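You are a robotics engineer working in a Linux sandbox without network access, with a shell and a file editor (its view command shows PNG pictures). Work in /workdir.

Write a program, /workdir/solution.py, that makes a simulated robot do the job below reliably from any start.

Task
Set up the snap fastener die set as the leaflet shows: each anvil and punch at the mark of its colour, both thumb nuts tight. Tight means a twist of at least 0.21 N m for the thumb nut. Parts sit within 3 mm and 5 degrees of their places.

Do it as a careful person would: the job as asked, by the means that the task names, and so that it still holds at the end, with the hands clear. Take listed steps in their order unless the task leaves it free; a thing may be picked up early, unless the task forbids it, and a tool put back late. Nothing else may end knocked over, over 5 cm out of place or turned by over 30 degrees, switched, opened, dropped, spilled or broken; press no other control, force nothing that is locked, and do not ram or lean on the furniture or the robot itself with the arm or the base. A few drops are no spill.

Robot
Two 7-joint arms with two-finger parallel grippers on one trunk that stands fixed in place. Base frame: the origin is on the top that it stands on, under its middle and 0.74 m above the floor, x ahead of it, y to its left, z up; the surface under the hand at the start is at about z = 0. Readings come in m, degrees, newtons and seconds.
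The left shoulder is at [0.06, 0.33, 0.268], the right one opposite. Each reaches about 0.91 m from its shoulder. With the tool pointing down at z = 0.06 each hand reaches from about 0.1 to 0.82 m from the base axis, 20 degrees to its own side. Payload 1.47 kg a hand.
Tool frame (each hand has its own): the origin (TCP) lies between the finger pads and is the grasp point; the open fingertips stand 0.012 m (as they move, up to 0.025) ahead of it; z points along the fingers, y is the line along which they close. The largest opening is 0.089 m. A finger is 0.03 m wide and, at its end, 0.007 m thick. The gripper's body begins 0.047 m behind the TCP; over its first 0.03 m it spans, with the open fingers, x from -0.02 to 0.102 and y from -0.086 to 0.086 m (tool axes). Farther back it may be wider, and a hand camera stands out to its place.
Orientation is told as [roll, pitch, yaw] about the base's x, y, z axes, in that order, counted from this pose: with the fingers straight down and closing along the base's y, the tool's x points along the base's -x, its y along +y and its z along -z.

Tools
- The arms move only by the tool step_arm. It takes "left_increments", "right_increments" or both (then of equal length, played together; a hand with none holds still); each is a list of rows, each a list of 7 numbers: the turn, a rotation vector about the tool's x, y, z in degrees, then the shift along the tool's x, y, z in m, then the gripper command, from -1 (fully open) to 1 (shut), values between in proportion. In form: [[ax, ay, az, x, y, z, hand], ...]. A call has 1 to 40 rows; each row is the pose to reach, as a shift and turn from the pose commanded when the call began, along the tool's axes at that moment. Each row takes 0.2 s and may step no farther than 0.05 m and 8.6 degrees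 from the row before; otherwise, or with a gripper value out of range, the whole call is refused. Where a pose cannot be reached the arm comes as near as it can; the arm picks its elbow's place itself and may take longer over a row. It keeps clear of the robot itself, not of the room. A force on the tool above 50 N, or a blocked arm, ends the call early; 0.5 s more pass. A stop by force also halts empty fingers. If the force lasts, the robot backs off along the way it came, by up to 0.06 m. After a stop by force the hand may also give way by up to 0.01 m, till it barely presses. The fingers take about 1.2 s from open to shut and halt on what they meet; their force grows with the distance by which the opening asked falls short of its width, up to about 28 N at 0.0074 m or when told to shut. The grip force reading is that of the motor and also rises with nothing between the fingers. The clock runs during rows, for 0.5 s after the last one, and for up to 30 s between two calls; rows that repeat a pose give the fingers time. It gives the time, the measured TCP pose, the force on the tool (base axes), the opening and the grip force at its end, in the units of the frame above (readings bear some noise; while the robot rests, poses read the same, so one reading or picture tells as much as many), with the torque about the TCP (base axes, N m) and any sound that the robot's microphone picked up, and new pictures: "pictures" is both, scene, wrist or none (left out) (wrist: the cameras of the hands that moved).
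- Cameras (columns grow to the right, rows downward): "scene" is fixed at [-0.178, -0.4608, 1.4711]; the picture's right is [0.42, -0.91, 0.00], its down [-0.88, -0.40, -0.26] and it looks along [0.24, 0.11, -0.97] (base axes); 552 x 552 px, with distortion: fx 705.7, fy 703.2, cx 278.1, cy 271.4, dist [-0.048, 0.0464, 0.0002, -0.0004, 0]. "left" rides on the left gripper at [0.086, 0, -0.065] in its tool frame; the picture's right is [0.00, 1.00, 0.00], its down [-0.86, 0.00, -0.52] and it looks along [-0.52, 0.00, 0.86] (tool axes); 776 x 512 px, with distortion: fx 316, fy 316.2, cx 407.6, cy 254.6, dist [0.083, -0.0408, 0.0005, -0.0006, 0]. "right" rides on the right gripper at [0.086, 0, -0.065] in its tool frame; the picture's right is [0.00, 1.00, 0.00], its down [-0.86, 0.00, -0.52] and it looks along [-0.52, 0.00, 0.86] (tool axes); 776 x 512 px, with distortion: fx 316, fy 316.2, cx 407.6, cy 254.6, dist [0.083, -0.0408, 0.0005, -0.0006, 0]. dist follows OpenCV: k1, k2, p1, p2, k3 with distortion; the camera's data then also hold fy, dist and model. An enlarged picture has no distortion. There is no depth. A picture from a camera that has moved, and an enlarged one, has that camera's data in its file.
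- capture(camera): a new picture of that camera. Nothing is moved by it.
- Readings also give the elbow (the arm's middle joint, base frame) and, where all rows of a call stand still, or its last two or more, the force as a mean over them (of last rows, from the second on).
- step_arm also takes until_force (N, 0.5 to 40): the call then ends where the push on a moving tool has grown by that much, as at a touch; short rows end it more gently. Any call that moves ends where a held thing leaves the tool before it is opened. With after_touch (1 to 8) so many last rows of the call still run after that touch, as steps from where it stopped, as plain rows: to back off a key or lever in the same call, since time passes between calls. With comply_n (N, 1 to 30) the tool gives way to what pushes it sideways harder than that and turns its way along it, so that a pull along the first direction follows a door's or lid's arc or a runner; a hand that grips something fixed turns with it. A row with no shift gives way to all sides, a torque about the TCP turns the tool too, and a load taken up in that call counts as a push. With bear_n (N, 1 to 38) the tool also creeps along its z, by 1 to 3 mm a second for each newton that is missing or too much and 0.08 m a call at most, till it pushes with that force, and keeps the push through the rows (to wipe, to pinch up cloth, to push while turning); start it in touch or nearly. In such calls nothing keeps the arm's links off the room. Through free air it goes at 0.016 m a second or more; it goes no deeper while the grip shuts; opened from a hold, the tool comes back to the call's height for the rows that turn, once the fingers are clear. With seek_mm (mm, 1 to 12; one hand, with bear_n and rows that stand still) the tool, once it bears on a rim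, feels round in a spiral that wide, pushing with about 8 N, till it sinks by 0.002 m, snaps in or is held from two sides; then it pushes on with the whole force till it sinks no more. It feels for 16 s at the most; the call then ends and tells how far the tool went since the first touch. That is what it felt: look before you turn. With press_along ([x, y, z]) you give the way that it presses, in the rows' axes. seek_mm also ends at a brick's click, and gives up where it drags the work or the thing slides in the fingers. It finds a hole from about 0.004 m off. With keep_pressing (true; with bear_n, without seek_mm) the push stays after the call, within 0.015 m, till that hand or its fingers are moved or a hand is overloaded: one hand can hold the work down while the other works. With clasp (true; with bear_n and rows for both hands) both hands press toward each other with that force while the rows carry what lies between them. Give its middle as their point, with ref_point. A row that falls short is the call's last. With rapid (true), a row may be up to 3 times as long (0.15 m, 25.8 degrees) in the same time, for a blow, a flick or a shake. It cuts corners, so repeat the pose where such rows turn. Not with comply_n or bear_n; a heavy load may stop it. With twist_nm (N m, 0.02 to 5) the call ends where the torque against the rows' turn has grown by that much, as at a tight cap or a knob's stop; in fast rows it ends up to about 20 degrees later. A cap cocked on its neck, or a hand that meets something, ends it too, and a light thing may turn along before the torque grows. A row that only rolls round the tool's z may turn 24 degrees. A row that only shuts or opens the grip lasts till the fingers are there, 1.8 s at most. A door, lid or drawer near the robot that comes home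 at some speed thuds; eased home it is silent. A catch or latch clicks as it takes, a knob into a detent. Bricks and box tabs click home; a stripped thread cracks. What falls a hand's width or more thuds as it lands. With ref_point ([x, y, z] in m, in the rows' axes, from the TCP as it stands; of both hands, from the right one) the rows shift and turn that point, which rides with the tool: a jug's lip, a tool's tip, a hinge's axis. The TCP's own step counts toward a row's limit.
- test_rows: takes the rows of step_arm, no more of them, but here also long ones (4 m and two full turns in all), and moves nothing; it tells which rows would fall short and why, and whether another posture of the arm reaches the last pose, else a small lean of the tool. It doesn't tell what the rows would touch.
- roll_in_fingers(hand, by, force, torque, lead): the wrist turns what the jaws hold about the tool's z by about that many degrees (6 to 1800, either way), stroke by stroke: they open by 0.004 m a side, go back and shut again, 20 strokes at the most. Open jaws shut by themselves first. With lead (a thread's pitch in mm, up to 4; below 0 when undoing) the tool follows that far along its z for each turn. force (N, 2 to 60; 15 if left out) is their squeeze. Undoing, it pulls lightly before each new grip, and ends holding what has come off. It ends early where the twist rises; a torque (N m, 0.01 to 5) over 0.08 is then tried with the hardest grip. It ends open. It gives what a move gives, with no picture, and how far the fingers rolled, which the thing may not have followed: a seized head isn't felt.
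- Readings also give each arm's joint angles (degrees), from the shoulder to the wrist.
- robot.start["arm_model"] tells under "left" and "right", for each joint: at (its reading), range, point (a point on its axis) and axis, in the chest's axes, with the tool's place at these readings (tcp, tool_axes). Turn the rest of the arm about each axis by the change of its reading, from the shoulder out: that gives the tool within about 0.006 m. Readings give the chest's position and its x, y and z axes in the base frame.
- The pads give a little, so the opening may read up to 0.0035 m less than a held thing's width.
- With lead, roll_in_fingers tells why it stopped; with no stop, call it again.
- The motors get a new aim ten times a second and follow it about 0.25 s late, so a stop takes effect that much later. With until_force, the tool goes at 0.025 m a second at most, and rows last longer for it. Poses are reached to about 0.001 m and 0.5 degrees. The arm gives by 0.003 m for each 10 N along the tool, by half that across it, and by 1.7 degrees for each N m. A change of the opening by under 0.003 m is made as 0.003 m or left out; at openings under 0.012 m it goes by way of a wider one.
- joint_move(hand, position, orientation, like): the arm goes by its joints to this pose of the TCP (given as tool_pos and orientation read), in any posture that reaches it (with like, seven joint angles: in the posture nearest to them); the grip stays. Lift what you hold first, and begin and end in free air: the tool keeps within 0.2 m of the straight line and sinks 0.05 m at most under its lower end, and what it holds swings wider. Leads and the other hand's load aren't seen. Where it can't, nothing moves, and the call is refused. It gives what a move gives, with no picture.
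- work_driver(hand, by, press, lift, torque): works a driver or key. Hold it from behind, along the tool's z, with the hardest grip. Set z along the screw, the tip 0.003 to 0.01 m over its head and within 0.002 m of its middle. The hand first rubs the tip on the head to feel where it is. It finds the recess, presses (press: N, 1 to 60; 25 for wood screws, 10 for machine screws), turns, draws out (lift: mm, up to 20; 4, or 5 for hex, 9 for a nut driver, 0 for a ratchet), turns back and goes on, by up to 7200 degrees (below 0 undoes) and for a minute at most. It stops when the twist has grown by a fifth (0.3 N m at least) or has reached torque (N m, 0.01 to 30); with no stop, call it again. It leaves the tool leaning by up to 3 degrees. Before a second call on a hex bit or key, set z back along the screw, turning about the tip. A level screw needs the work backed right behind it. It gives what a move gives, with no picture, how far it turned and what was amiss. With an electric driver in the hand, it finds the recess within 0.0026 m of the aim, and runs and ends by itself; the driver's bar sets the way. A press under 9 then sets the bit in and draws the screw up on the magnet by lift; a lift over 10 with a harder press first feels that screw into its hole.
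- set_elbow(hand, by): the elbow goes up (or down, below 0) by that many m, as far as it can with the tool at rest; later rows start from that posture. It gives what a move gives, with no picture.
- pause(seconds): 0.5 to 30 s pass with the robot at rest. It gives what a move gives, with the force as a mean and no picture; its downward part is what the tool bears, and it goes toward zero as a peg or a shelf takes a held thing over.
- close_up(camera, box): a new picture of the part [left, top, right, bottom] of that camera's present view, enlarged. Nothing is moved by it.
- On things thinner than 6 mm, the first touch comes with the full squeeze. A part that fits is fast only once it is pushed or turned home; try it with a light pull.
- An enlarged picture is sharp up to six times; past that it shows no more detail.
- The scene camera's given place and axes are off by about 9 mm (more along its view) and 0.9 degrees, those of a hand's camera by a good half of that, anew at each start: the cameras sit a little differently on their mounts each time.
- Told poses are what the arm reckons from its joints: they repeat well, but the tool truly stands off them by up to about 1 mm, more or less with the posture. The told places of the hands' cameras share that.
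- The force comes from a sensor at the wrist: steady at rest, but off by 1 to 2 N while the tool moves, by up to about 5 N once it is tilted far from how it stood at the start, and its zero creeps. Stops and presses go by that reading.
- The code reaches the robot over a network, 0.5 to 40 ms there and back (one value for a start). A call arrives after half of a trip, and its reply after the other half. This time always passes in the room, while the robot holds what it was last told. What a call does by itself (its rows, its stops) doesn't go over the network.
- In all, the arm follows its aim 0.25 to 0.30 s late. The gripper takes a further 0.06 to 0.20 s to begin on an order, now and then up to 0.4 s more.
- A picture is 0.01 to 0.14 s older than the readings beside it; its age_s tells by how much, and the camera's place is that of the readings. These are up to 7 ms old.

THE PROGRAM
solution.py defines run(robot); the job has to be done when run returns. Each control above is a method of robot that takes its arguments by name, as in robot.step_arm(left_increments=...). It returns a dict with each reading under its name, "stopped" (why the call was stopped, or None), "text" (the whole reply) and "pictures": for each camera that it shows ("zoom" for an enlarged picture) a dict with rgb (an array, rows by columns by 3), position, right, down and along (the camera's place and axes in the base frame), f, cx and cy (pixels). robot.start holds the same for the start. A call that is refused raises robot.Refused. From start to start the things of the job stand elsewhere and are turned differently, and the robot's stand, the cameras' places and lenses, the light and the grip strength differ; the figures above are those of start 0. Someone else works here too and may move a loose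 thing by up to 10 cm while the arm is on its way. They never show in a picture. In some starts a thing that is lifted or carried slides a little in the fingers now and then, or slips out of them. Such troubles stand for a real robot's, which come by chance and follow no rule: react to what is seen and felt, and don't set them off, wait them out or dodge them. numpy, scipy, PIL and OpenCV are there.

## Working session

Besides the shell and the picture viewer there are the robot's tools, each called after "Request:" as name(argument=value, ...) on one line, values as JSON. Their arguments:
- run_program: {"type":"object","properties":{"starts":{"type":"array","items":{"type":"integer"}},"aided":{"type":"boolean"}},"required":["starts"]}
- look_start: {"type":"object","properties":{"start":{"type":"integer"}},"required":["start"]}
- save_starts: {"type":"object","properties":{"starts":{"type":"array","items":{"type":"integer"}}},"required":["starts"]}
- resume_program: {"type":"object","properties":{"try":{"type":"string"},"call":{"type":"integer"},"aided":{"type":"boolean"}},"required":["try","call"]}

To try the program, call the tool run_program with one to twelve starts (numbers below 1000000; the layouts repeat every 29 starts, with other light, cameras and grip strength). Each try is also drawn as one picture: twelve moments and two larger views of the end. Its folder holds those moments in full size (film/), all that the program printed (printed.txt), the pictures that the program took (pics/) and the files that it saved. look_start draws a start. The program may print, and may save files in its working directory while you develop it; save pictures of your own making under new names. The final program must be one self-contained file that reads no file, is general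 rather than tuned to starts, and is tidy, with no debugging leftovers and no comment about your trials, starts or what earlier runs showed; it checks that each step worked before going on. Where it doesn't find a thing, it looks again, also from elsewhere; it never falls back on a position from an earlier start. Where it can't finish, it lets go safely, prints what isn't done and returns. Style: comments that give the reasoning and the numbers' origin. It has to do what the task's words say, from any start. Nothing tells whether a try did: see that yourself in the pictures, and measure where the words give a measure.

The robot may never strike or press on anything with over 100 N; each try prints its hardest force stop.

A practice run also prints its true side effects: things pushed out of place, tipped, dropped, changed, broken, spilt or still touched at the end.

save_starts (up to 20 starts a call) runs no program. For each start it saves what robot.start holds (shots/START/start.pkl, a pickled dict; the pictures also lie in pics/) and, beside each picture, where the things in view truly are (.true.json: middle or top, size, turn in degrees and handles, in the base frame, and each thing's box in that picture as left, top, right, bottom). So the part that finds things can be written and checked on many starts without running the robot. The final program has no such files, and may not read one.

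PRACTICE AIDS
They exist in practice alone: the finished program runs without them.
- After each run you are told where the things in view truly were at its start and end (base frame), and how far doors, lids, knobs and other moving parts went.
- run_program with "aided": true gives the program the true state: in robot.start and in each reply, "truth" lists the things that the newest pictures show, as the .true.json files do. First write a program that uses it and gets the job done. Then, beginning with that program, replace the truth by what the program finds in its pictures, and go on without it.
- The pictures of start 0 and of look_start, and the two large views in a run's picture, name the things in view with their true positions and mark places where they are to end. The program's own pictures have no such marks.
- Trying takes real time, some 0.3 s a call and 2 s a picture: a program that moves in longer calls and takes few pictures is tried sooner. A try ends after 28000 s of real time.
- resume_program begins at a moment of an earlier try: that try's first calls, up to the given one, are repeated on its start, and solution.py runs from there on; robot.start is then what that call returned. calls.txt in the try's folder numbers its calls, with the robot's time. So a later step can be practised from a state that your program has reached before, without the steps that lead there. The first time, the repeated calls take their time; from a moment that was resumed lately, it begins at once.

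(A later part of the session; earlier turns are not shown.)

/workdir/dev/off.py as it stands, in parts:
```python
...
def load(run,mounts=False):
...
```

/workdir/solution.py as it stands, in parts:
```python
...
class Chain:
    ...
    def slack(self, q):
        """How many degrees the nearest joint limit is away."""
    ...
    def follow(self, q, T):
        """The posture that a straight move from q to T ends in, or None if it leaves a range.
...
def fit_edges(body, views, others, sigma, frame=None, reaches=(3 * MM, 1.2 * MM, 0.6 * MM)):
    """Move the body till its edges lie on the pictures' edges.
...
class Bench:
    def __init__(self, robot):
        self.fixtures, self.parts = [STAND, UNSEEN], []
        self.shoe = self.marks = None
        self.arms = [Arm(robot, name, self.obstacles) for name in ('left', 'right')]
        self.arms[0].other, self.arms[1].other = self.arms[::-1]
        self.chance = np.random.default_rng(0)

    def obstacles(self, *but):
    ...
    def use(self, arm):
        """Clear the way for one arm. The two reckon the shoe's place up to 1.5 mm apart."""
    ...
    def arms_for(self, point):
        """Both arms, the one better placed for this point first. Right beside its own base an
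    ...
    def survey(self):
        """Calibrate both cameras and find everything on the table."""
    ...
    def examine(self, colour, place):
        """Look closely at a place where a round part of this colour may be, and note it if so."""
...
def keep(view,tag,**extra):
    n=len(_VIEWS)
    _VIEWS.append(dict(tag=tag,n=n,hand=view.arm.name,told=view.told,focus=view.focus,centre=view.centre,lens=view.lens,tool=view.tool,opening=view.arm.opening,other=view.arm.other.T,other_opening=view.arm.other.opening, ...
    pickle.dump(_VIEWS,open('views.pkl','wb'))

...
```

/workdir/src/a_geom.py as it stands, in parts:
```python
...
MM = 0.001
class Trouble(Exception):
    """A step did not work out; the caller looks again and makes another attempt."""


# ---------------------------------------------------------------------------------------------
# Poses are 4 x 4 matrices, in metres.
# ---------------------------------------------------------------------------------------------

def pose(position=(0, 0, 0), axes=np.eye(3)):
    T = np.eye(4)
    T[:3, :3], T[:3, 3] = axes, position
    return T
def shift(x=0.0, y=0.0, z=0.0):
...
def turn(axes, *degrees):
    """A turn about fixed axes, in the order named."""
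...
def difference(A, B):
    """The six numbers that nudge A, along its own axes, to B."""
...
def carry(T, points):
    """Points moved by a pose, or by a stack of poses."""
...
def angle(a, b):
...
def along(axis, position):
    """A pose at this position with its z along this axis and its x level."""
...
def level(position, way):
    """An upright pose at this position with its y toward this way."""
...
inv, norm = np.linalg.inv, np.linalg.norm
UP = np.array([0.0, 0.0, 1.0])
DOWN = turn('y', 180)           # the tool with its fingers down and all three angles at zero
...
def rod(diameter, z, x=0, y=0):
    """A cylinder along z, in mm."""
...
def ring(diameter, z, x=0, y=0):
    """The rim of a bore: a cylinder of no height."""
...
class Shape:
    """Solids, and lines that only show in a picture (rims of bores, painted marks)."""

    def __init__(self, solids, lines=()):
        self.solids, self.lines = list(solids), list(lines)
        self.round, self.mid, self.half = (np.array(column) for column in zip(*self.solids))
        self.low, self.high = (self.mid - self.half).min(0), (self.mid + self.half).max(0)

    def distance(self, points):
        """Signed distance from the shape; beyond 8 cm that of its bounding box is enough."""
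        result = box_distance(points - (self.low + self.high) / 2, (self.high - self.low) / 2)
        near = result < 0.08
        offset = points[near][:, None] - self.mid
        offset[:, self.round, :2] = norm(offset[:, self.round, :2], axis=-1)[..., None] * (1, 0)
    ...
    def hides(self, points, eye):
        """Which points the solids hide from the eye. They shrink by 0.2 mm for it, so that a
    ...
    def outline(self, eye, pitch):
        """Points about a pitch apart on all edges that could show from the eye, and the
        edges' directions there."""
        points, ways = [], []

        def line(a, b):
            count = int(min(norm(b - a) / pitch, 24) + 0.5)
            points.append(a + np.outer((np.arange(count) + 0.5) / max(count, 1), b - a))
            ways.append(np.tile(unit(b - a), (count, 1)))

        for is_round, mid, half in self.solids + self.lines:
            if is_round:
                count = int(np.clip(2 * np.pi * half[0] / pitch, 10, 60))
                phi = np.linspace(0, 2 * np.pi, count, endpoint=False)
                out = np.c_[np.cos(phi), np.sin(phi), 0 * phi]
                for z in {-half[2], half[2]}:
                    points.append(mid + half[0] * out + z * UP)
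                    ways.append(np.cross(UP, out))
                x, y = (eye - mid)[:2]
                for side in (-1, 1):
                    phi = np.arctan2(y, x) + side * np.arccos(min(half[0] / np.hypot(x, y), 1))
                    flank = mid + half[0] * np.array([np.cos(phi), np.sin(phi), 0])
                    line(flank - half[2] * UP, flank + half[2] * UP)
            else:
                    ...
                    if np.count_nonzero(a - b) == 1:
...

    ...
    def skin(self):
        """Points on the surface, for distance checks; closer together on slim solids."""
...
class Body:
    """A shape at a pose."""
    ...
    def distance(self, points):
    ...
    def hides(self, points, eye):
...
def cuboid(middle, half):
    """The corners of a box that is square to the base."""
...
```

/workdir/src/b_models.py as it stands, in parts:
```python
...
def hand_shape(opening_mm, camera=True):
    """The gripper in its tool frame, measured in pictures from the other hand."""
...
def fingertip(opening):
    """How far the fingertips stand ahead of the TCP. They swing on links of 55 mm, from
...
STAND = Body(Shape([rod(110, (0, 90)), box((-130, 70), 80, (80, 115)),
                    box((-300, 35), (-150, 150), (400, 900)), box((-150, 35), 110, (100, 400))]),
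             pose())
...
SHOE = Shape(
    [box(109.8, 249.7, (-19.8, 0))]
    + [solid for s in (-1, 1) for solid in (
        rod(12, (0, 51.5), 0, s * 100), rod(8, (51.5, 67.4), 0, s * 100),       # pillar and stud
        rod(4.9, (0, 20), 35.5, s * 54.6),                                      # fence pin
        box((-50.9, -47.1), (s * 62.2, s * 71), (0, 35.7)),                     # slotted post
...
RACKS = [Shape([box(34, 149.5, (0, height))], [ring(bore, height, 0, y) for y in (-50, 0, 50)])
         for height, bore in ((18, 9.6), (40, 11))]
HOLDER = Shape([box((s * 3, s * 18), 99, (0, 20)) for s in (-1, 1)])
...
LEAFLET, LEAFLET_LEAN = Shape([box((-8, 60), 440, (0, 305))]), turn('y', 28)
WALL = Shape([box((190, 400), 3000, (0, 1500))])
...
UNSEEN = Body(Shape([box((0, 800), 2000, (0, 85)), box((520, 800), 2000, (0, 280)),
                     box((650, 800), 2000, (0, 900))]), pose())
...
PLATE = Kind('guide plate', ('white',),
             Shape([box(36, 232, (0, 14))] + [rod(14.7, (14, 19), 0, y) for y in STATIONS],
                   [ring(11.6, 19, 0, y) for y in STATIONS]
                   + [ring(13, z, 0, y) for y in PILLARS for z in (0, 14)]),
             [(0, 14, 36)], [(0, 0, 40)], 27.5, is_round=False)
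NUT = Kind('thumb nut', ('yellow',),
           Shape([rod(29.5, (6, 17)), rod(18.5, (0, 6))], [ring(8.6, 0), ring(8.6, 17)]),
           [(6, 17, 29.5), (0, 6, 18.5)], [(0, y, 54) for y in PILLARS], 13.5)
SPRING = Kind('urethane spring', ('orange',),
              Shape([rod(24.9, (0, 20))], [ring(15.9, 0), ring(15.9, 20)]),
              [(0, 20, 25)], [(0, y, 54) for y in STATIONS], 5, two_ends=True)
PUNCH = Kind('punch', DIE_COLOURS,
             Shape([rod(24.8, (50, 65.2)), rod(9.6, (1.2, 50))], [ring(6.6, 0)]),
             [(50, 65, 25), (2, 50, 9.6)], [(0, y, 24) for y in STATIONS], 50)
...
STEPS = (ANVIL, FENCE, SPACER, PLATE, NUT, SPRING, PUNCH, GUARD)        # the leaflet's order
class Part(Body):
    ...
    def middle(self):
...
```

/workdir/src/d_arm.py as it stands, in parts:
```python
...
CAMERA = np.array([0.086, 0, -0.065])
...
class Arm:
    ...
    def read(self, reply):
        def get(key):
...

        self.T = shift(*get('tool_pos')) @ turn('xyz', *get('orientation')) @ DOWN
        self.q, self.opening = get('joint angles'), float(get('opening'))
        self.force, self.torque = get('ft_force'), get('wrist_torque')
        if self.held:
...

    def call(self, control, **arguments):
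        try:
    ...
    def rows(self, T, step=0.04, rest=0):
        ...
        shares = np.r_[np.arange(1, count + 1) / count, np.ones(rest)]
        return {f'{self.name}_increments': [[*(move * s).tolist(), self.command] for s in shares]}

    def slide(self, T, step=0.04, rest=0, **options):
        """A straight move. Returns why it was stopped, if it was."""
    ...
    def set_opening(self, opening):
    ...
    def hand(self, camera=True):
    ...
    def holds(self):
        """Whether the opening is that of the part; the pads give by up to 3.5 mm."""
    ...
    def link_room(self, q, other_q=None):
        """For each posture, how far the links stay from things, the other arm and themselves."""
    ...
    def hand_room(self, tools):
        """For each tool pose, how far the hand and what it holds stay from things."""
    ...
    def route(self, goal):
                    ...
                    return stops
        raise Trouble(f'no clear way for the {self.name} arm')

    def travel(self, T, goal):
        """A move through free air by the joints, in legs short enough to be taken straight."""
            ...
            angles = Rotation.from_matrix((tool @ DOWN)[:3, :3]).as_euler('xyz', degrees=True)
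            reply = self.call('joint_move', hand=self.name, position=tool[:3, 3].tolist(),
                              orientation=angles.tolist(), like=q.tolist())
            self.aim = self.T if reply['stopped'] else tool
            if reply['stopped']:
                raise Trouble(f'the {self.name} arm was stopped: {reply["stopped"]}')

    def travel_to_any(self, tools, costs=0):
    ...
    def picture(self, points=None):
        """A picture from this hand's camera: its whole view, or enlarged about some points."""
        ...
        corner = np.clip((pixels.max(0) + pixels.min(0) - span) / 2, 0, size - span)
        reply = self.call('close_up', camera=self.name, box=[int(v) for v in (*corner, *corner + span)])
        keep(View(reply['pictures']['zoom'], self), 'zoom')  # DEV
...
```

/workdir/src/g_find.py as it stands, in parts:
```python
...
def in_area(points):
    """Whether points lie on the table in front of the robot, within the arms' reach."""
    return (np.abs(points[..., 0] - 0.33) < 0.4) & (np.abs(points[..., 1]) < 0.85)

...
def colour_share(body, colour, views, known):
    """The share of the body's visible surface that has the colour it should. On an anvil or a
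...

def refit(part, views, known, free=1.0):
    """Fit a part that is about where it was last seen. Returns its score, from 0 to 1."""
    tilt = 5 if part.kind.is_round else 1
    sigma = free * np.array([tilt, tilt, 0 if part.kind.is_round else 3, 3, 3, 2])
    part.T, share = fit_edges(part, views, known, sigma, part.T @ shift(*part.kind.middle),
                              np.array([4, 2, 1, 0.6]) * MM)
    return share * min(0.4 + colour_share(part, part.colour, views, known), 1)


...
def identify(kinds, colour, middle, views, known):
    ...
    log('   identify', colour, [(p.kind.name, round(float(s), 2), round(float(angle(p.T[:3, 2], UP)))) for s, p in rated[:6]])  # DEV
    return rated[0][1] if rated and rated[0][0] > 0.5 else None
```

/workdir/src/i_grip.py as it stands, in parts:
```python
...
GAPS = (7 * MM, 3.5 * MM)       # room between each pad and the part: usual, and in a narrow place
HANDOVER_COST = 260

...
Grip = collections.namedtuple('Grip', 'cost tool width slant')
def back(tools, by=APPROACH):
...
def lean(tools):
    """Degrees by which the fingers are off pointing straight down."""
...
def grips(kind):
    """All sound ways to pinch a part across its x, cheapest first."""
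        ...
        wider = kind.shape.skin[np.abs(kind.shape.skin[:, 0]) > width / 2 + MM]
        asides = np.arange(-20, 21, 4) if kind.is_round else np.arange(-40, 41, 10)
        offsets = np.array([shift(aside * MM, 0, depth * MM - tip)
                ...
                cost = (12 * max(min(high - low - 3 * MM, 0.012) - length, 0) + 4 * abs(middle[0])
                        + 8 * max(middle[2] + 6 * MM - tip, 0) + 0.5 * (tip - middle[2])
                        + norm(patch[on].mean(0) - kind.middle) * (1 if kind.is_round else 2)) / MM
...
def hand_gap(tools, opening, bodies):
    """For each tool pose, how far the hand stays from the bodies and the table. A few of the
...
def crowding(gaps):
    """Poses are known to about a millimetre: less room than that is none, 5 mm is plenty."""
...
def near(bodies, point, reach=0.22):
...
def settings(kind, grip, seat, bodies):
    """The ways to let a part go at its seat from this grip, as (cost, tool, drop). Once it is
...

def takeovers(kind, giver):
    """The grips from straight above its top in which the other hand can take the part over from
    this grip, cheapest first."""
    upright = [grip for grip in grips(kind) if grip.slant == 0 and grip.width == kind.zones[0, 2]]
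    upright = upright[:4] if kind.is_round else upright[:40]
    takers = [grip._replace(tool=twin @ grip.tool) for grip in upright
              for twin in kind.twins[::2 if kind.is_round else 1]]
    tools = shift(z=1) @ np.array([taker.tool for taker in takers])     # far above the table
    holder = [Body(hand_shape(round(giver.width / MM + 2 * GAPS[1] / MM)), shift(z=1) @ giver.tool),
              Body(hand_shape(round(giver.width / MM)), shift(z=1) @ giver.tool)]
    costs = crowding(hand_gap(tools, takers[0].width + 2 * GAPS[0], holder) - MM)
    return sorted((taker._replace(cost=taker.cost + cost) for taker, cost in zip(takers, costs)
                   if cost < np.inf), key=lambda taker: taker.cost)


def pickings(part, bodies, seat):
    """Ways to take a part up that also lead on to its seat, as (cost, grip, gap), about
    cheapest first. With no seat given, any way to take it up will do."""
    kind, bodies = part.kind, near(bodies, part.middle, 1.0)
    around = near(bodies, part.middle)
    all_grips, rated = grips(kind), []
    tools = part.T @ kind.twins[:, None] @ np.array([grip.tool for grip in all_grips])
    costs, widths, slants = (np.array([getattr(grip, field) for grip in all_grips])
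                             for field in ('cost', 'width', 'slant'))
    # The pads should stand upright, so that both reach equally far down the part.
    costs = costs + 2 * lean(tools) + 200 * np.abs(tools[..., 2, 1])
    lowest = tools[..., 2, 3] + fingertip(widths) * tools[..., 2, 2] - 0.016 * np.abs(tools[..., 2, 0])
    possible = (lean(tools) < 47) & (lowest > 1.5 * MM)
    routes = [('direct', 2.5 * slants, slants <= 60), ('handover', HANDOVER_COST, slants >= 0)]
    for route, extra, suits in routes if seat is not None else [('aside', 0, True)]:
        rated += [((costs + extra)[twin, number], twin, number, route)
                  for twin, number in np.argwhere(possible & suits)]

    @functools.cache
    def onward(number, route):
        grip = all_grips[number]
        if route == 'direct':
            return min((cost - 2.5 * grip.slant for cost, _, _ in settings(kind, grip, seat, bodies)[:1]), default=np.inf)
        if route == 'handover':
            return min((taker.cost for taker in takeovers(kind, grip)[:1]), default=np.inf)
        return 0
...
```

View /workdir/view/v.png

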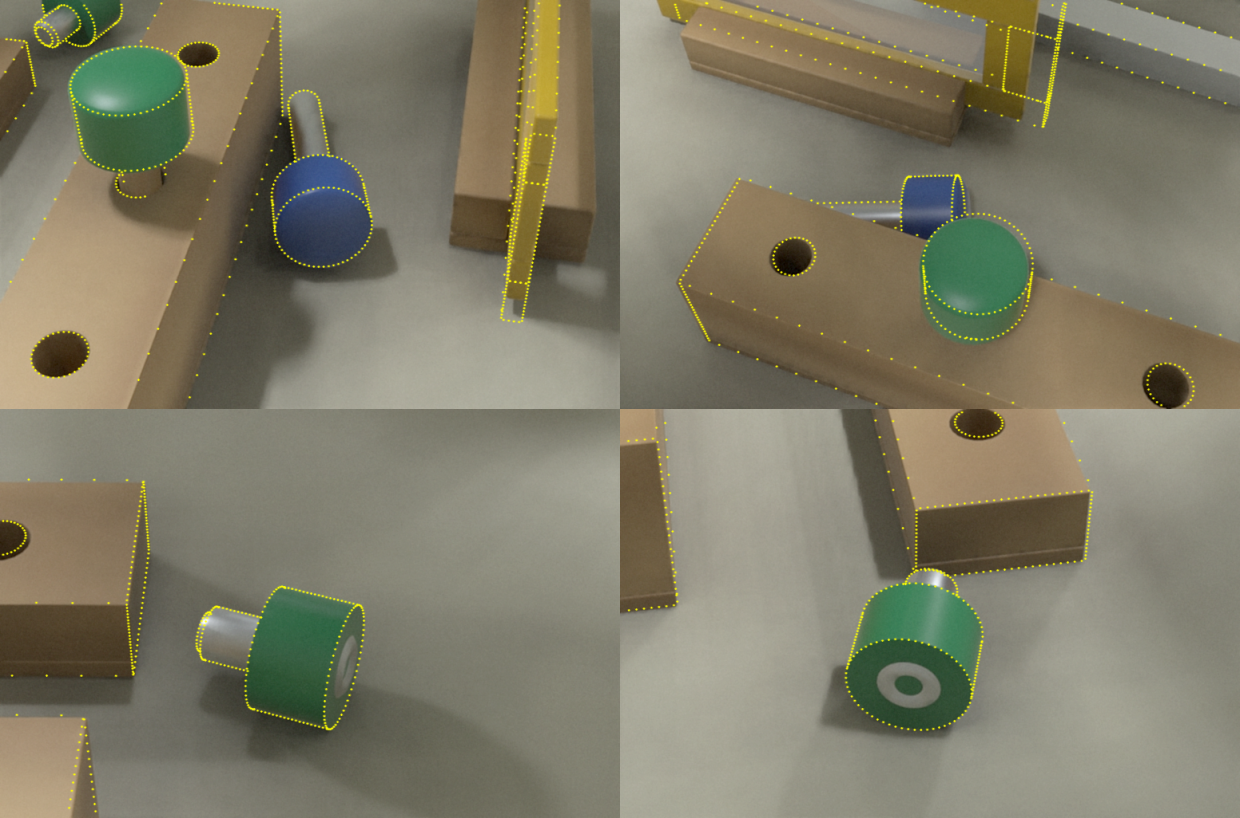

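```bash
cd /workdir && python3 - <<'E'
def sub(f,a,b):
    s=open(f).read(); assert s.count(a)==1,(f,a,s.count(a)); open(f,'w').write(s.replace(a,b))
sub('src/a_geom.py','''    """Solids, and lines that only show in a picture (rims of bores, painted marks)."""

    def __init__(self, solids, lines=()):
        self.solids, self.lines = list(solids), list(lines)
''','''    """Solids, lines that only show in a picture (rims of bores, painted marks), and smooth
    solids that stand for something with no edges."""

    def __init__(self, solids, lines=(), smooth=()):
        self.solids, self.edged = [*solids, *smooth], [*solids, *lines]
''')
sub('src/a_geom.py',"in self.solids + self.lines:","in self.edged:")
sub('src/b_models.py',"Shape([rod(24.8, (50, 65.2)), rod(9.6, (1.2, 50))], [ring(6.6, 0)]),","Shape([rod(24.8, (50, 65.2)), rod(9.6, (1.2, 50))], [ring(6.6, 0)], [rod(12, (65.2, 67.7))]),")
sub('src/g_find.py','''def refit(part, views, known, free=1.0):
    """Fit a part that is about where it was last seen. Returns its score, from 0 to 1."""
    tilt = 5 if part.kind.is_round else 1
    sigma = free * np.array([tilt, tilt, 0 if part.kind.is_round else 3, 3, 3, 2])
    part.T, share = fit_edges(part, views, known, sigma, part.T @ shift(*part.kind.middle),
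                              np.array([4, 2, 1, 0.6]) * MM)
    return share * min(0.4 + colour_share(part, part.colour, views, known), 1)
''','''def refit(part, views, known, sigma=(5, 5, 5, 3, 3, 3), frame=None):
    """Fit a part that is about where it was last seen. Returns its score, from 0 to 1."""
    frame = pose(part.middle) if frame is None else frame
    part.T, share = fit_edges(part, views, known, sigma, frame, np.array([4, 2, 1, 0.6]) * MM)
    return share * min(0.4 + colour_share(part, part.colour, views, known), 1)


def straighten(part):
    """Give a round part the frame whose x is level. One that is within a fit's error of
    upright is upright."""
    if part.kind.is_round:
        if part.kind.flip is not None and part.T[2, 2] < 0:
            part.T = part.T @ part.kind.flip
        axis = part.T[:3, 2] if abs(part.T[2, 2]) < 0.998 else UP * np.sign(part.T[2, 2])
        part.T = along(axis, part.middle) @ shift(*-part.kind.middle)
    return part
''')
sub('src/g_find.py',"return rated[0][1] if rated and rated[0][0] > 0.5 else None","return straighten(rated[0][1]) if rated and rated[0][0] > 0.5 else None")
sub('src/g_find.py',"return (np.abs(points[..., 0] - 0.33) < 0.4) & (np.abs(points[..., 1]) < 0.85)","return (np.abs(points[..., 0] - 0.31) < 0.4) & (np.abs(points[..., 1]) < 0.85)")
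s=open('src/i_grip.py').read()
s=s[:s.index('def takeovers')]
s=s.replace("np.arange(-20, 21, 4) if","np.arange(-28, 29, 4) if")
s=s.replace("+ 8 * max(middle[2] + 6 * MM - tip, 0) + 0.5 * (tip - middle[2])","+ 8 * max(middle[2] + 6 * MM - tip, 0) + 1.5 * (tip - middle[2])")
s+='''def takeovers(kind, giver):
    """The grips from straight above its top in which the other hand can take the part over from
    this grip. They are tried from the deepest on, till one leaves plenty of room."""
    high = shift(z=1)                                   # away from the table
    holder = [Body(hand_shape(round((giver.width + 2 * gap) / MM)), high @ giver.tool) for gap in (0, GAPS[1])]
    twins, found = kind.twins[::2 if kind.is_round else 1], []
    for grip in grips(kind):
        if grip.slant == 0 and grip.width == kind.zones[0, 2] and (not kind.is_round or abs(grip.tool[1, 3]) < MM):
            tools = twins @ grip.tool
            extras = crowding(hand_gap(high @ tools, grip.width + 2 * GAPS[0], holder) - 0.5 * MM)
            found += [grip._replace(cost=grip.cost + extra, tool=tool)
                      for extra, tool in zip(extras, tools) if extra < np.inf]
            if extras.min() < 10:
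                break
    return sorted(found, key=lambda taker: taker.cost)


def end_grips(part):
    """Upright grips on the two ends of a round part that lies close along a wall. They may be
    up to 18 degrees askew, which is well within the pads' friction."""
    ends = carry(part.T, [0 * UP, part.shape.high[2] * UP])
    width = norm(ends[1] - ends[0])
    if part.kind.is_round and abs(part.T[2, 2]) < 0.3:
        height = max(ends[:, 2].min() - 6 * MM, 1.6 * MM) + fingertip(width)
        for skew, half, aside in itertools.product(range(-18, 19, 6), (0, 180), range(-12, 13, 3)):
            tool = (level((*ends.mean(0)[:2], height), ends[1] - ends[0]) @ turn('z', skew + half)
                    @ DOWN @ shift(aside * MM))
            if np.abs(carry(inv(tool), ends)[:, 0]).max() < 0.0135:
                yield Grip(80 + 4 * abs(skew) + 4 * abs(aside), inv(part.T) @ tool, width, 90)


def pickings(part, bodies, seat):
    """Ways to take a part up, about cheapest first, as (cost, grip, gap, what follows): it goes
    to its seat directly, or by way of the other hand, or it is first set aside in the open."""
    kind, around = part.kind, near(bodies, part.middle)
    choice = grips(kind) + list(end_grips(part))
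    tools = part.T @ kind.twins[:, None] @ np.array([grip.tool for grip in choice])
    costs, widths, slants = (np.array([getattr(grip, field) for grip in choice])
                             for field in ('cost', 'width', 'slant'))
    sideways = np.arange(len(choice)) < len(grips(kind))
    # The pads should stand upright, so that both reach equally far down the part.
    costs = costs + 2 * lean(tools) + 200 * np.abs(tools[..., 2, 1])
    lowest = tools[..., 2, 3] + fingertip(widths) * tools[..., 2, 2] - 0.016 * np.abs(tools[..., 2, 0])
    possible = (lean(tools) < 47) & (lowest > 1.5 * MM)
    possible[1:, ~sideways] = False
    routes = {'aside': (ASIDE_COST, lean(tools) < 25)}
    if seat is not None:
        routes.update(direct=(2.5 * slants, sideways & (slants <= 60)), handover=(HANDOVER_COST, sideways))
    rated = []
    for route, (extra, suits) in routes.items():
        at = np.nonzero(possible & suits)
        rated += zip((costs + extra)[at], *at, itertools.repeat(route))
    rated.sort()

    @functools.cache
    def onward(number, route):
        grip = choice[number]
        if route == 'direct':
            return min((cost - 2.5 * grip.slant for cost, _, _ in settings(kind, grip, seat, bodies)), default=np.inf)
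        if route == 'handover':
            return min((taker.cost for taker in takeovers(kind, grip)), default=np.inf)
        return 0

    # The table is known better than any thing, so the fingertips may come 3 mm closer to it.
    lift, waiting = shift(z=3 * MM), []
    around = [Body(body.shape, lift @ body.T) for body in around]
    for batch in (rated[i:i + 100] for i in range(0, len(rated), 100)):
        for width in {widths[number] for _, _, number, _ in batch}:
            some = [item for item in batch if widths[item[2]] == width]
            at = lift @ np.array([tools[twin, number] for _, twin, number, _ in some])
            extras = np.array([crowding(hand_gap(at, width + 2 * gap, around)) + extra
                               for gap, extra in zip(GAPS, (0, 45))])
            for (cost, twin, number, route), extra, gap in zip(some, extras.min(0), extras.argmin(0)):
                if extra < np.inf and onward(number, route) < np.inf:
                    grip = choice[number]._replace(tool=kind.twins[twin] @ choice[number].tool)
                    waiting.append((cost + extra + onward(number, route), grip, GAPS[gap], route))
        waiting.sort(key=lambda item: item[0])
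        while waiting and waiting[0][0] <= batch[-1][0] + 40:
            yield waiting.pop(0)
    yield from waiting
'''
s=s.replace("HANDOVER_COST = 260","HANDOVER_COST, ASIDE_COST = 260, 520")
open('src/i_grip.py','w').write(s)
E
cat > src/j_work.py <<'E'


# ---------------------------------------------------------------------------------------------
# Handling: take up, pass on, set aside, seat.
# ---------------------------------------------------------------------------------------------

TOUCH = 6                       # N; a moving tool's force reading is off by up to 2 N


def outline_of(body):
    return carry(body.T, body.shape.skin[::3])


def batches(items, size):
    items = iter(items)
    while batch := list(itertools.islice(items, size)):
        yield batch


def held_grip(arm):
    return Grip(0, inv(arm.grasp), arm.width, angle(arm.grasp[:3, 2], -UP))


class Fitter(Bench):
    def reach(self, arm, ways):
        """Go to the start of the cheapest of these ways that the arm can follow to its end. A way
        is (cost, tool poses one after another, anything). Returns the way, or None."""
        by_start = {poses[0].tobytes(): (cost, poses, more) for cost, poses, more in ways[::-1]}
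        options = arm.options([poses[0] for _, poses, _ in ways], [cost for cost, _, _ in ways])
        failures = 0
        for _, T, q in options[:40]:
            way, after = by_start[T.tobytes()], [q]
            for stop in way[1][1:]:
                if after[-1] is not None:
                    after.append(arm.chain.follow(after[-1], stop))
            if after[-1] is None or arm.chain.slack(np.array(after)).min() < 6 or arm.link_room(after).min() < 5 * MM:
                continue
            try:
                arm.route(q)
            except Trouble:
                if (failures := failures + 1) > 3:
                    break
                continue
            arm.travel(T, q)
            return way
        return None

    def grasp(self, arm, part, grip, gap, sigma):
        """From a little way back: look at the part once more, go in, and shut the fingers."""
        arm.set_opening(grip.width + 2 * gap)
        before, known = part.T, self.obstacles(part)
        score = refit(part, [arm.picture(outline_of(part))], known, sigma)
        moved = part.middle - carry(before, part.kind.middle)
        log('  hover', part, 'score', round(float(score), 2), 'moved', moved / MM, 'turned', np.degrees(difference(before, part.T)[:3]))  # DEV
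        if score < 0.45 or norm(moved) > 5 * MM:
            part.T = before
            raise Trouble(f'the {part} is not where it was')
        tool = shift(*moved) @ before @ grip.tool if part.kind.is_round else part.T @ grip.tool
        tips = carry(tool, hand_shape(round(grip.width / MM)).skin)[:, 2].min()
        tool = shift(z=max(1.5 * MM - tips, 0)) @ tool
        arm.slide(back(tool, 0.045))
        if arm.slide(tool, until_force=TOUCH) and norm(arm.T[:3, 3] - tool[:3, 3]) > 2 * MM:
            raise Trouble(f'a finger met something on its way to the {part}')
        arm.set_opening(0)
        arm.width = grip.width
        if not arm.holds():
            raise Trouble(f'the fingers missed the {part}')
        arm.held, arm.grasp = part, inv(grip.tool)

    def pick(self, part, seat):
        """Take a part up from where it lies. Returns the arm and what is to follow."""
        known = self.obstacles(part)
        for batch in itertools.islice(batches(pickings(part, known, seat), 24), 6):
            for arm in self.arms_for(part.middle):
                ways = []
                for cost, grip, gap, route in batch:
                    tool = part.T @ grip.tool
                    eye = carry(back(tool), CAMERA)
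                    hidden = np.any([body.hides(outline_of(part), eye) for body in known], 0).mean()
                    if hand_gap(back(tool)[None], grip.width + 2 * gap, known)[0] > 5 * MM:
                        ways.append((cost + 80 * hidden, [back(tool), tool, shift(z=0.07) @ tool], (grip, gap, route)))
                if not ways:
                    continue
                self.use(arm).set_opening(max(grip.width + 2 * gap for _, _, (grip, gap, _) in ways))
                if way := self.reach(arm, ways):
                    grip, gap, route = way[2]
                    log('pick', part, arm.name, route, 'cost', round(way[0]), 'slant', grip.slant, 'width', grip.width, 'gap', gap, 'lean', round(float(lean(way[1][1]))))  # DEV
                    self.grasp(arm, part, grip, gap, (1, 1, 1.5, 2, 2, 0.6))
                    self.carry_on(arm, shift(z=0.07) @ arm.aim, step=0.015)
                    return arm, route
        raise NoGrip(f'no way to grip the {part}')

    def carry_on(self, arm, T, **options):
        """A straight move with a part in the fingers. Returns whether it ended at a touch."""
        stopped = arm.slide(T, **options)
        if not arm.holds():
            raise Trouble(f'the {arm.held} has slipped out')
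        return bool(stopped)

    def sight_held(self, arm, more=np.zeros((0, 3))):
        """See how the part sits in the fingers. Between the pads it can only have slid along
        them and turned about the line of closing. Returns the picture."""
        part = arm.held
        view = arm.picture(np.r_[outline_of(part), more])
        pinch, known, start = arm.T @ shift(z=0.015), self.obstacles(), part.T

        def attempt(x, z, degrees):
            part.T = pinch @ shift(x, 0, z) @ turn('y', degrees) @ inv(pinch) @ start
            return refit(part, [view], known, (0.3, 3, 0.3, 2, 0.4, 2), pinch), part.T

        score, T = attempt(0, 0, 0)
        if score < 0.6:
            score, T = max((attempt(x * MM, z * MM, degrees) for x in (-6, 0, 6) for z in (-6, 0, 6, 12)
                            for degrees in (-24, -12, 0, 12, 24)), key=lambda fit: fit[0])
        log('  held', part, 'score', round(float(score), 2), 'change', six(inv(pinch) @ T @ inv(start) @ pinch))  # DEV
        part.T = T if score > 0.4 else start
        if score <= 0.4:
            raise Trouble(f'the {part} is not to be made out in the fingers')
        arm.grasp = inv(arm.T) @ T
        return view

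    def let_go(self, arm, gap=GAPS[1]):
        arm.set_opening(max(arm.width + 2 * gap, 0.013))
        arm.held = None
        arm.slide(back(arm.aim, 0.02), step=0.01)
        arm.slide(back(arm.aim, 0.035))

    def set_aside(self, arm):
        """Lay the part down as it was taken up, where there is room all round it."""
        part, known, ways = arm.held, self.obstacles(), []
        lowest = min(outline_of(part)[:, 2].min(), carry(arm.T, arm.hand().skin)[:, 2].min())
        for x, y in itertools.product(np.arange(0.12, 0.5, 0.03), np.arange(-0.5, 0.51, 0.03)):
            tool = shift(x - part.middle[0], y - part.middle[1], -lowest) @ arm.T
            room = min(body.distance(carry(tool @ arm.grasp, part.shape.skin[::9])).min() for body in known)
            cramped = 0.24 - norm((x, y) - arm.chain.shoulder[:2])
            cost = 300 * norm((x, y) - part.middle[:2]) + 6000 * max(0.07 - room, 0) + 3000 * max(cramped, 0)
            ways += [(cost, [shift(z=0.07) @ tool, tool], None)] if room > 0.03 else []
        if not (way := self.reach(arm, sorted(ways, key=lambda way: way[0])[:20])):
            raise Trouble(f'no free place for the {part}')
        self.carry_on(arm, shift(z=0.02) @ way[1][1])
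        self.carry_on(arm, shift(z=-2 * MM) @ way[1][1], until_force=4)
        self.let_go(arm, GAPS[0])
        self.parts.remove(part)
        self.examine(part.colour, part.middle)

    def hand_over(self, giver):
        """Pass the part to the other hand, which takes it from above its top."""
        taker, part = giver.other, giver.held
        self.sight_held(giver)
        takers = takeovers(part.kind, held_grip(giver))
        if not takers:
            raise NoGrip(f'the other hand cannot get at the {part}')
        holder = Body(giver.hand(), inv(giver.grasp))
        takers = [grip._replace(cost=grip.cost + 150 * holder.hides(
            part.shape.skin, carry(back(grip.tool), CAMERA)).mean()) for grip in takers]
        takers = sorted(takers, key=lambda grip: grip.cost)[:8]
        taker.set_opening(takers[0].width + 2 * GAPS[0])
        known, meetings = self.obstacles(), []
        for place in itertools.product((0.22, 0.32), (-0.12, 0, 0.12), (0.13, 0.19)):
            for tilt, heading, roll in itertools.product((30, 45, 60, 75), range(-60, 61, 30), range(0, 360, 30)):
                tool = shift(*place) @ turn('zxz', roll, -giver.side * tilt, heading) @ DOWN
                other = tool @ giver.grasp @ takers[0].tool
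                # Each hand comes from its own side, and from above rather than from below.
                if lean(other) < 92 and other[1, 2] * taker.side < -0.3:
                    meetings.append((1.5 * max(lean(other), tilt) + 0.7 * abs(heading) + 400 * place[2]
                                     + 200 * abs(place[1] - giver.T[1, 3] * 0.3), tool))
        meetings.sort(key=lambda meeting: meeting[0])
        for batch in batches(meetings[:240], 24):
            costs, tools = (np.array(column) for column in zip(*batch))
            clear = giver.hand_room(tools) > 0.03
            for _, T, q in giver.options(tools[clear], costs[clear])[:60:10]:
                with giver.supposed(T, q):
                    ways = [(grip.cost, [back(part.T @ grip.tool), part.T @ grip.tool], grip) for grip in takers
                            if hand_gap(back(part.T @ grip.tool)[None], taker.opening, known)[0] > 0.03]
                    feasible = ways and next(self.courses(taker, ways), None)
                if feasible and giver.chain.follow(q, back(T)) is not None:
                    giver.travel(T, q)
                    self.sight_held(giver)
                    if not (way := self.reach(taker, ways)):
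                        raise Trouble('the hands could not meet')
                    log('handover', part, 'at', T[:3, 3], 'leans', lean(T), lean(way[1][1]), 'cost', way[0])  # DEV
                    self.grasp(taker, part, way[2], GAPS[0], (1.5, 1.5, 1.5, 1.5, 1.5, 1.5))
                    self.let_go(giver)
                    self.use(taker)
                    return taker
        raise NoGrip(f'no place where the hands can pass the {part}')

    def seat_pose(self, kind, number):
        """Springs and punches go by the guide plate, which has half a millimetre of play."""
        if kind in (SPRING, PUNCH):
            plate = next(part for part in self.parts if part.kind is PLATE)
            return plate.T @ inv(PLATE.seats[0]) @ kind.seats[number]
        return self.shoe.T @ kind.seats[number]

    def insert(self, arm, number):
        part, kind = arm.held, arm.held.kind
        seat = self.seat_pose(kind, number)
        found = settings(kind, held_grip(arm), seat, self.obstacles())
        ways = [(cost, [shift(z=kind.entry + 0.03) @ tool, tool, back(shift(z=drop) @ tool, 0.055)], drop)
                for cost, tool, drop in found[:30]]
        if not (way := ways and self.reach(arm, ways)):
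            raise NoGrip(f'the {part} cannot be seated from this grip')
        drop, twin = way[2], inv(seat) @ way[1][1] @ arm.grasp
        log('insert', part, arm.name, 'cost', round(way[0]), 'drop', drop, 'lean', round(float(lean(way[1][1]))))  # DEV

        def goal(height):
            return shift(z=height) @ self.seat_pose(kind, number) @ twin @ inv(arm.grasp)

        def height():
            return (arm.T - goal(0))[2, 3]

        self.sight_held(arm)
        self.carry_on(arm, goal(kind.entry + 0.02))
        self.carry_on(arm, goal(kind.entry + 6 * MM), until_force=TOUCH)
        view = self.sight_held(arm, cuboid(seat[:3, 3] + kind.entry * UP, (0.03, 0.03, 0.005)))
        before = self.shoe.T
        self.shoe.T, share = fit_edges(self.shoe, [view], [part, *self.obstacles(self.shoe)], (0, 0, 0.05, 0.7, 0.7, 0.3),
                                       pose(seat[:3, 3]), (1.5 * MM, 0.8 * MM, 0.5 * MM))
        log('  shoe', round(float(share), 2), six(inv(before) @ self.shoe.T))  # DEV
        self.carry_on(arm, goal(kind.entry + 3 * MM), rest=1)
        self.carry_on(arm, goal(drop - MM * (drop == 0)), until_force=TOUCH, step=0.004)
        log('  down: height', height() / MM, 'off', (arm.T - goal(0))[:2, 3] / MM, 'force', arm.force, arm.torque)  # DEV
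        if kind is NUT:
            return self.screw(arm, number)
        if height() > drop + 1.5 * MM:
            self.carry_on(arm, arm.aim, rest=2, bear_n=12, seek_mm=3, press_along=(-UP @ arm.aim[:3, :3]).tolist())
            log('  seek: height', height() / MM, 'off', (arm.T - goal(0))[:2, 3] / MM, 'force', arm.force, arm.torque)  # DEV
        self.let_go(arm)
        part.T, part.seat = self.seat_pose(kind, number), number
        nominal = part.T
        score = refit(part, [arm.picture(outline_of(part))], self.obstacles(part), (1, 1, 1, 1, 1, 1))
        log('  seated', part, round(float(score), 2), six(inv(nominal) @ part.T))  # DEV
        part.T = nominal

    def screw(self, arm, number):
        part = arm.held
        for _ in range(6):
            reply = arm.call('roll_in_fingers', hand=arm.name, by=1800, force=15, torque=0.3, lead=1.25)
            arm.aim = arm.T
            log('  roll', reply['text'][-400:] if 0 else '', (arm.T @ arm.grasp - self.seat_pose(NUT, number))[:3, 3] / MM)  # DEV
            if reply['stopped']:
                break
        self.let_go(arm)
        part.T, part.seat = self.seat_pose(NUT, number), number
        nominal = part.T
        score = refit(part, [arm.picture(outline_of(part))], self.obstacles(part), (1, 1, 1, 1, 1, 3))
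        log('  seated', part, round(float(score), 2), six(inv(nominal) @ part.T))  # DEV
        part.T = nominal

    def install(self, kind, number):
        colour = self.marks[number] if len(kind.colours) > 1 else kind.colours[0]
        while True:
            part = min((part for part in self.parts if part.kind is kind and part.colour == colour and part.seat is None),
                       key=lambda part: norm(part.middle - self.shoe.T[:3, 3]))
            arm, route = self.pick(part, self.seat_pose(kind, number))
            if route != 'aside':
                break
            self.set_aside(arm)
        if route == 'handover':
            arm = self.hand_over(arm)
        self.insert(arm, number)
E
python3 - <<'E'
def sub(f,a,b):
    s=open(f).read(); assert s.count(a)==1,(f,a,s.count(a)); open(f,'w').write(s.replace(a,b))
s=open('/workdir/src/j_work.py').read()
a=s.index('    def reach(self'); b=s.index('    def grasp(self')
s=s[:a]+'''    def courses(self, arm, ways):
        """Of these ways, those that the arm can follow to their end, cheapest first and each
        with a posture to begin in. A way is (cost, tool poses one after another, anything)."""
        by_start = {way[1][0].tobytes(): way for way in ways[::-1]}
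        for _, T, q in arm.options([way[1][0] for way in ways], [way[0] for way in ways])[:40]:
            way, postures = by_start[T.tobytes()], [q]
            for stop in way[1][1:]:
                if postures[-1] is not None:
                    postures.append(arm.chain.follow(postures[-1], stop))
            if (postures[-1] is not None and arm.chain.slack(np.array(postures)).min() > 6
                    and arm.link_room(postures).min() > 5 * MM):
                yield way, q

    def reach(self, arm, ways):
        """Go to the start of the best way. Returns that way, or None if there is none."""
        for way, q in itertools.islice(self.courses(arm, ways), 0, 12, 3):
            with contextlib.suppress(NoWay):
                arm.travel(way[1][0], q)
                return way
        return None

'''+s[b:]
open('/workdir/src/j_work.py','w').write(s)
sub('/workdir/src/a_geom.py','''another attempt."""
''','''another attempt."""


class NoWay(Trouble):
    """No clear way was found, and so nothing has moved."""


class NoGrip(Trouble):
    """The part cannot be taken, passed on or seated as it lies or as it is held."""
''')
sub('/workdir/src/d_arm.py',"raise Trouble(f'no clear way for the","raise NoWay(f'no clear way for the")
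sub('/workdir/src/d_arm.py','''    def call(self, control''','''    @contextlib.contextmanager
    def supposed(self, T, q):
        """Plan as if the arm, and the part in it, stood elsewhere."""
        real = self.T, self.q
        self.T, self.q, self.held.T = T, q, T @ self.grasp
        try:
            yield
        finally:
            self.T, self.q = real
            self.held.T = self.T @ self.grasp

    def call(self, control''')
sub('/workdir/src/d_arm.py',"""            if reply['stopped']:
                raise Trouble(f'the {self.name} arm was stopped: {reply["stopped"]}')
""","""            if self.held and not self.holds():
                raise Trouble(f'the {self.held} has slipped out')
            if reply['stopped']:
                raise Trouble(f'the {self.name} arm was stopped: {reply["stopped"]}')
""")
E
cat > dev/log.py <<'E'

import pickle, time, traceback
np.set_printoptions(suppress=True,precision=2,linewidth=220)
_LOG=open('log.txt','w'); _CALLS=open('replies.txt','w')
_VIEWS=[]; _T0=time.time(); _N=[0]
def log(*a):
    print(f'[{time.time()-_T0:4.0f}s c{_N[0]} #{len(_VIEWS)}]',*a,file=_LOG); _LOG.flush()
def six(T):
    d=difference(np.eye(4),T); return np.r_[np.degrees(d[:3]),d[3:]*1e3]
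def log_call(arm,control,args,reply):
    _N[0]+=1
    a={k:(v if 'increments' not in k else (len(v),np.round(v[-1],4).tolist())) for k,v in args.items() if k not in('like',)}
    keys=tuple(k+':' for k in reply)
    extra=[l for l in reply['text'].split('\n') if not l.startswith(('left_','right_','chest','t:'))]
    n=arm.name
    print(_N[0],n,control,a if control not in('joint_move','close_up') else '',[reply.get(f'{n}_{k}') for k in('tool_pos','ft_force','wrist_torque','opening')],reply['stopped'] if 'stopped' in reply else '',extra,file=_CALLS); _CALLS.flush()
    if control not in('close_up','capture') and extra and any(w in ' '.join(extra) for w in('thud','left the','slip','crack','click')): log('   !!',extra)
def keep(view,tag,**extra):
    n=len(_VIEWS)
    _VIEWS.append(dict(tag=tag,n=n,hand=view.arm.name,told=view.told,focus=view.focus,centre=view.centre,lens=view.lens,tool=view.tool,opening=view.arm.width if view.arm.held else view.arm.opening,other=view.arm.other.T,other_opening=view.arm.other.opening,mount=view.arm.mount,q=view.arm.q,links=[(b.middles,b.radii) for b in view.links],white=view.arm.white,sum=int(view.rgb.astype(np.int64).sum()),
        state=state(_B[0]) if _B else None,**extra))
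    pickle.dump(_VIEWS,open('views.pkl','wb'))
_B=[]
_SH=dict(STAND=STAND.shape,UNSEEN=UNSEEN.shape,SHOE=SHOE,LEAFLET=LEAFLET,WALL=WALL,R0=RACKS[0],R1=RACKS[1],HOLDER=HOLDER)
def state(b):
    return dict(n=_N[0],parts=[(p.kind.name,p.colour,p.T,p.seat) for p in b.parts],fixtures=[([k for k in _SH if _SH[k] is f.shape][0],f.T) for f in b.fixtures],marks=b.marks,
      arms=[dict(mount=a.mount,shoe=a.shoe,white=a.white,command=a.command,aim=a.aim,width=a.width,grasp=a.grasp,T=a.T,q=a.q,opening=a.opening,held=b.parts.index(a.held) if a.held in b.parts else None) for a in b.arms])
def checkpoint(b,tag):
    pickle.dump(state(b),open(f'ck{_N[0]}.pkl','wb')); log('== checkpoint',_N[0],tag)
def restore(b,s,live=True):
    K={k.name:k for k in STEPS}; _N[0]=s['n']; b.marks=s['marks']; b.parts=[]
    for n,c,T,seat in s['parts']: b.parts.append(Part(K[n],c,T)); b.parts[-1].seat=seat
    b.fixtures=[Body(_SH[k],T) for k,T in s['fixtures']]; b.shoe=[f for f in b.fixtures if f.shape is SHOE][0]
    for a,d in zip(b.arms,s['arms']):
        for k in ('mount','shoe','white','command','aim','width','grasp')+(() if live else('T','q','opening')): setattr(a,k,d[k])
        a.held=None if d['held'] is None else b.parts[d['held']]
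        if live: a.picture()
E
cat > dev/run_work.py <<'E'

def run(robot):
    ck=CK
    if ck:
        s0=pickle.load(open(os.path.dirname(ck)+'/start.pkl','rb'))
        for k in s0: robot.start.setdefault(k,s0[k])
    pickle.dump({k:v for k,v in robot.start.items() if k not in('pictures','truth')},open('start.pkl','wb'))
    b=Fitter(robot); _B.append(b)
    try:
        if ck: restore(b,pickle.load(open(ck,'rb')))
        else: b.survey()
        for kind in STEPS:
            for n in range(len(kind.seats)):
                if not any(p.kind is kind and p.seat==n for p in b.parts):
                    checkpoint(b,f'{kind.name} {n}'); b.install(kind,n)
    except Exception:
        log(traceback.format_exc()); checkpoint(b,'failed')
E
cat > dev/mk.sh <<'E'
#!/bin/bash
# usage: mk.sh runner [checkpoint]
cd /workdir; (cat src/*.py dev/log.py; echo "import os"; echo "CK='${2:+/workdir/runs/$2}'"; cat dev/$1.py) > solution.py; python3 -m py_compile solution.py
E
chmod +x dev/mk.sh; dev/mk.sh run_work; cd dev; python3 t14.py | tail -8
```

```text
black pillar spacer 0 1.2 [(28, 0, 22, 0, 7.0, 'd'), (28, 0, 22, 0, 7.0, 'd'), (28, 0, 22, 0, 7.0, 'd')]
black pillar spacer 1 0.9 [(29, 0, 22, 1, 7.0, 'd'), (29, 0, 22, 1, 7.0, 'd'), (30, 0, 22, 1, 7.0, 'd')]
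red punch 81 1.9 [(203, 60, 25, 21, 7.0, 'd'), (223, 60, 25, 21, 7.0, 'd'), (233, 60, 25, 21, 7.0, 'd')]
blue anvil 1 3.3 [(61, 0, 22, 1, 7.0, 'd'), (62, 0, 22, 1, 7.0, 'd'), (63, 0, 22, 1, 7.0, 'd')]
red anvil 0 1.9 [(60, 0, 22, 0, 7.0, 'd'), (60, 0, 22, 0, 7.0, 'd'), (60, 0, 22, 0, 7.0, 'd')]
green punch 2 0.8 [(18, 0, 25, 2, 7.0, 'd'), (19, 0, 25, 2, 7.0, 'd'), (20, 0, 25, 2, 7.0, 'd')]
blue punch 80 1.1 [(601, 90, 68, 0, 7.0, 'a'), (624, 90, 68, 0, 7.0, 'a'), (636, 90, 68, 0, 7.0, 'a')]
green anvil 90 8.3 [(529, 90, 22, 0, 7.0, 'a'), (539, 90, 22, 0, 7.0, 'a'), (545, 90, 22, 0, 7.0, 'a')]
```

Request:
run_program(starts=[9], aided=true)

```text
start 9: the program ran to its end; ended at 270 s after 151 calls; force stops 0; side effects: die anvil green is still touched; picture: runs/012_start9/film.png
truly, at the start (base frame, m): anvil middle [0.139, 0.071, 0.013], turned 12.0 degrees; punch middle [0.425, 0.019, 0.01], turned 100.0 degrees; urethane spring middle [0.252, -0.381, 0.01], turned 64.0 degrees; anvil middle [0.313, 0.052, 0.013], turned -161.0 degrees; punch middle [0.367, 0.206, 0.01], turned 16.0 degrees; urethane spring middle [0.142, -0.409, 0.01], turned 176.0 degrees; anvil middle [0.275, 0.26, 0.011], turned 161.0 degrees; punch middle [0.335, 0.16, 0.038], turned -90.0 degrees; urethane spring middle [0.547, -0.339, 0.01], turned 31.0 degrees; cloth fence middle [0.47, 0.154, 0.008], turned 87.0 degrees; guide plate middle [0.379, -0.288, 0.01], turned -110.0 degrees; pillar spacer middle [0.184, -0.286, 0.02], turned -126.0 degrees; pillar spacer middle [0.45, -0.08, 0.02], turned -47.0 degrees; finger guard middle [0.425, 0.24, 0.035], turned -90.0 degrees; thumb nut middle [0.2, -0.428, 0.009], turned 111.0 degrees; thumb nut middle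 [0.384, -0.462, 0.009], turned -146.0 degrees
truly, at the end (base frame, m): anvil middle [0.139, 0.071, 0.013], turned 12.0 degrees; punch middle [0.425, 0.019, 0.01], turned 100.0 degrees; urethane spring middle [0.252, -0.381, 0.01], turned 64.0 degrees; anvil middle [0.313, 0.052, 0.013], turned -161.0 degrees; punch middle [0.367, 0.206, 0.01], turned 16.0 degrees; urethane spring middle [0.142, -0.409, 0.01], turned 176.0 degrees; anvil middle [0.533, 0.346, 0.141], turned 108.0 degrees; punch middle [0.335, 0.16, 0.038], turned -90.0 degrees; urethane spring middle [0.547, -0.339, 0.01], turned 31.0 degrees; cloth fence middle [0.47, 0.154, 0.008], turned 87.0 degrees; guide plate middle [0.379, -0.288, 0.01], turned -110.0 degrees; pillar spacer middle [0.184, -0.286, 0.02], turned -126.0 degrees; pillar spacer middle [0.45, -0.08, 0.02], turned -47.0 degrees; finger guard middle [0.425, 0.24, 0.035], turned -90.0 degrees; thumb nut middle [0.2, -0.428, 0.009], turned 111.0 degrees; thumb nut middle [0.384, -0.462, 0.009], turned -146.0 degrees
```

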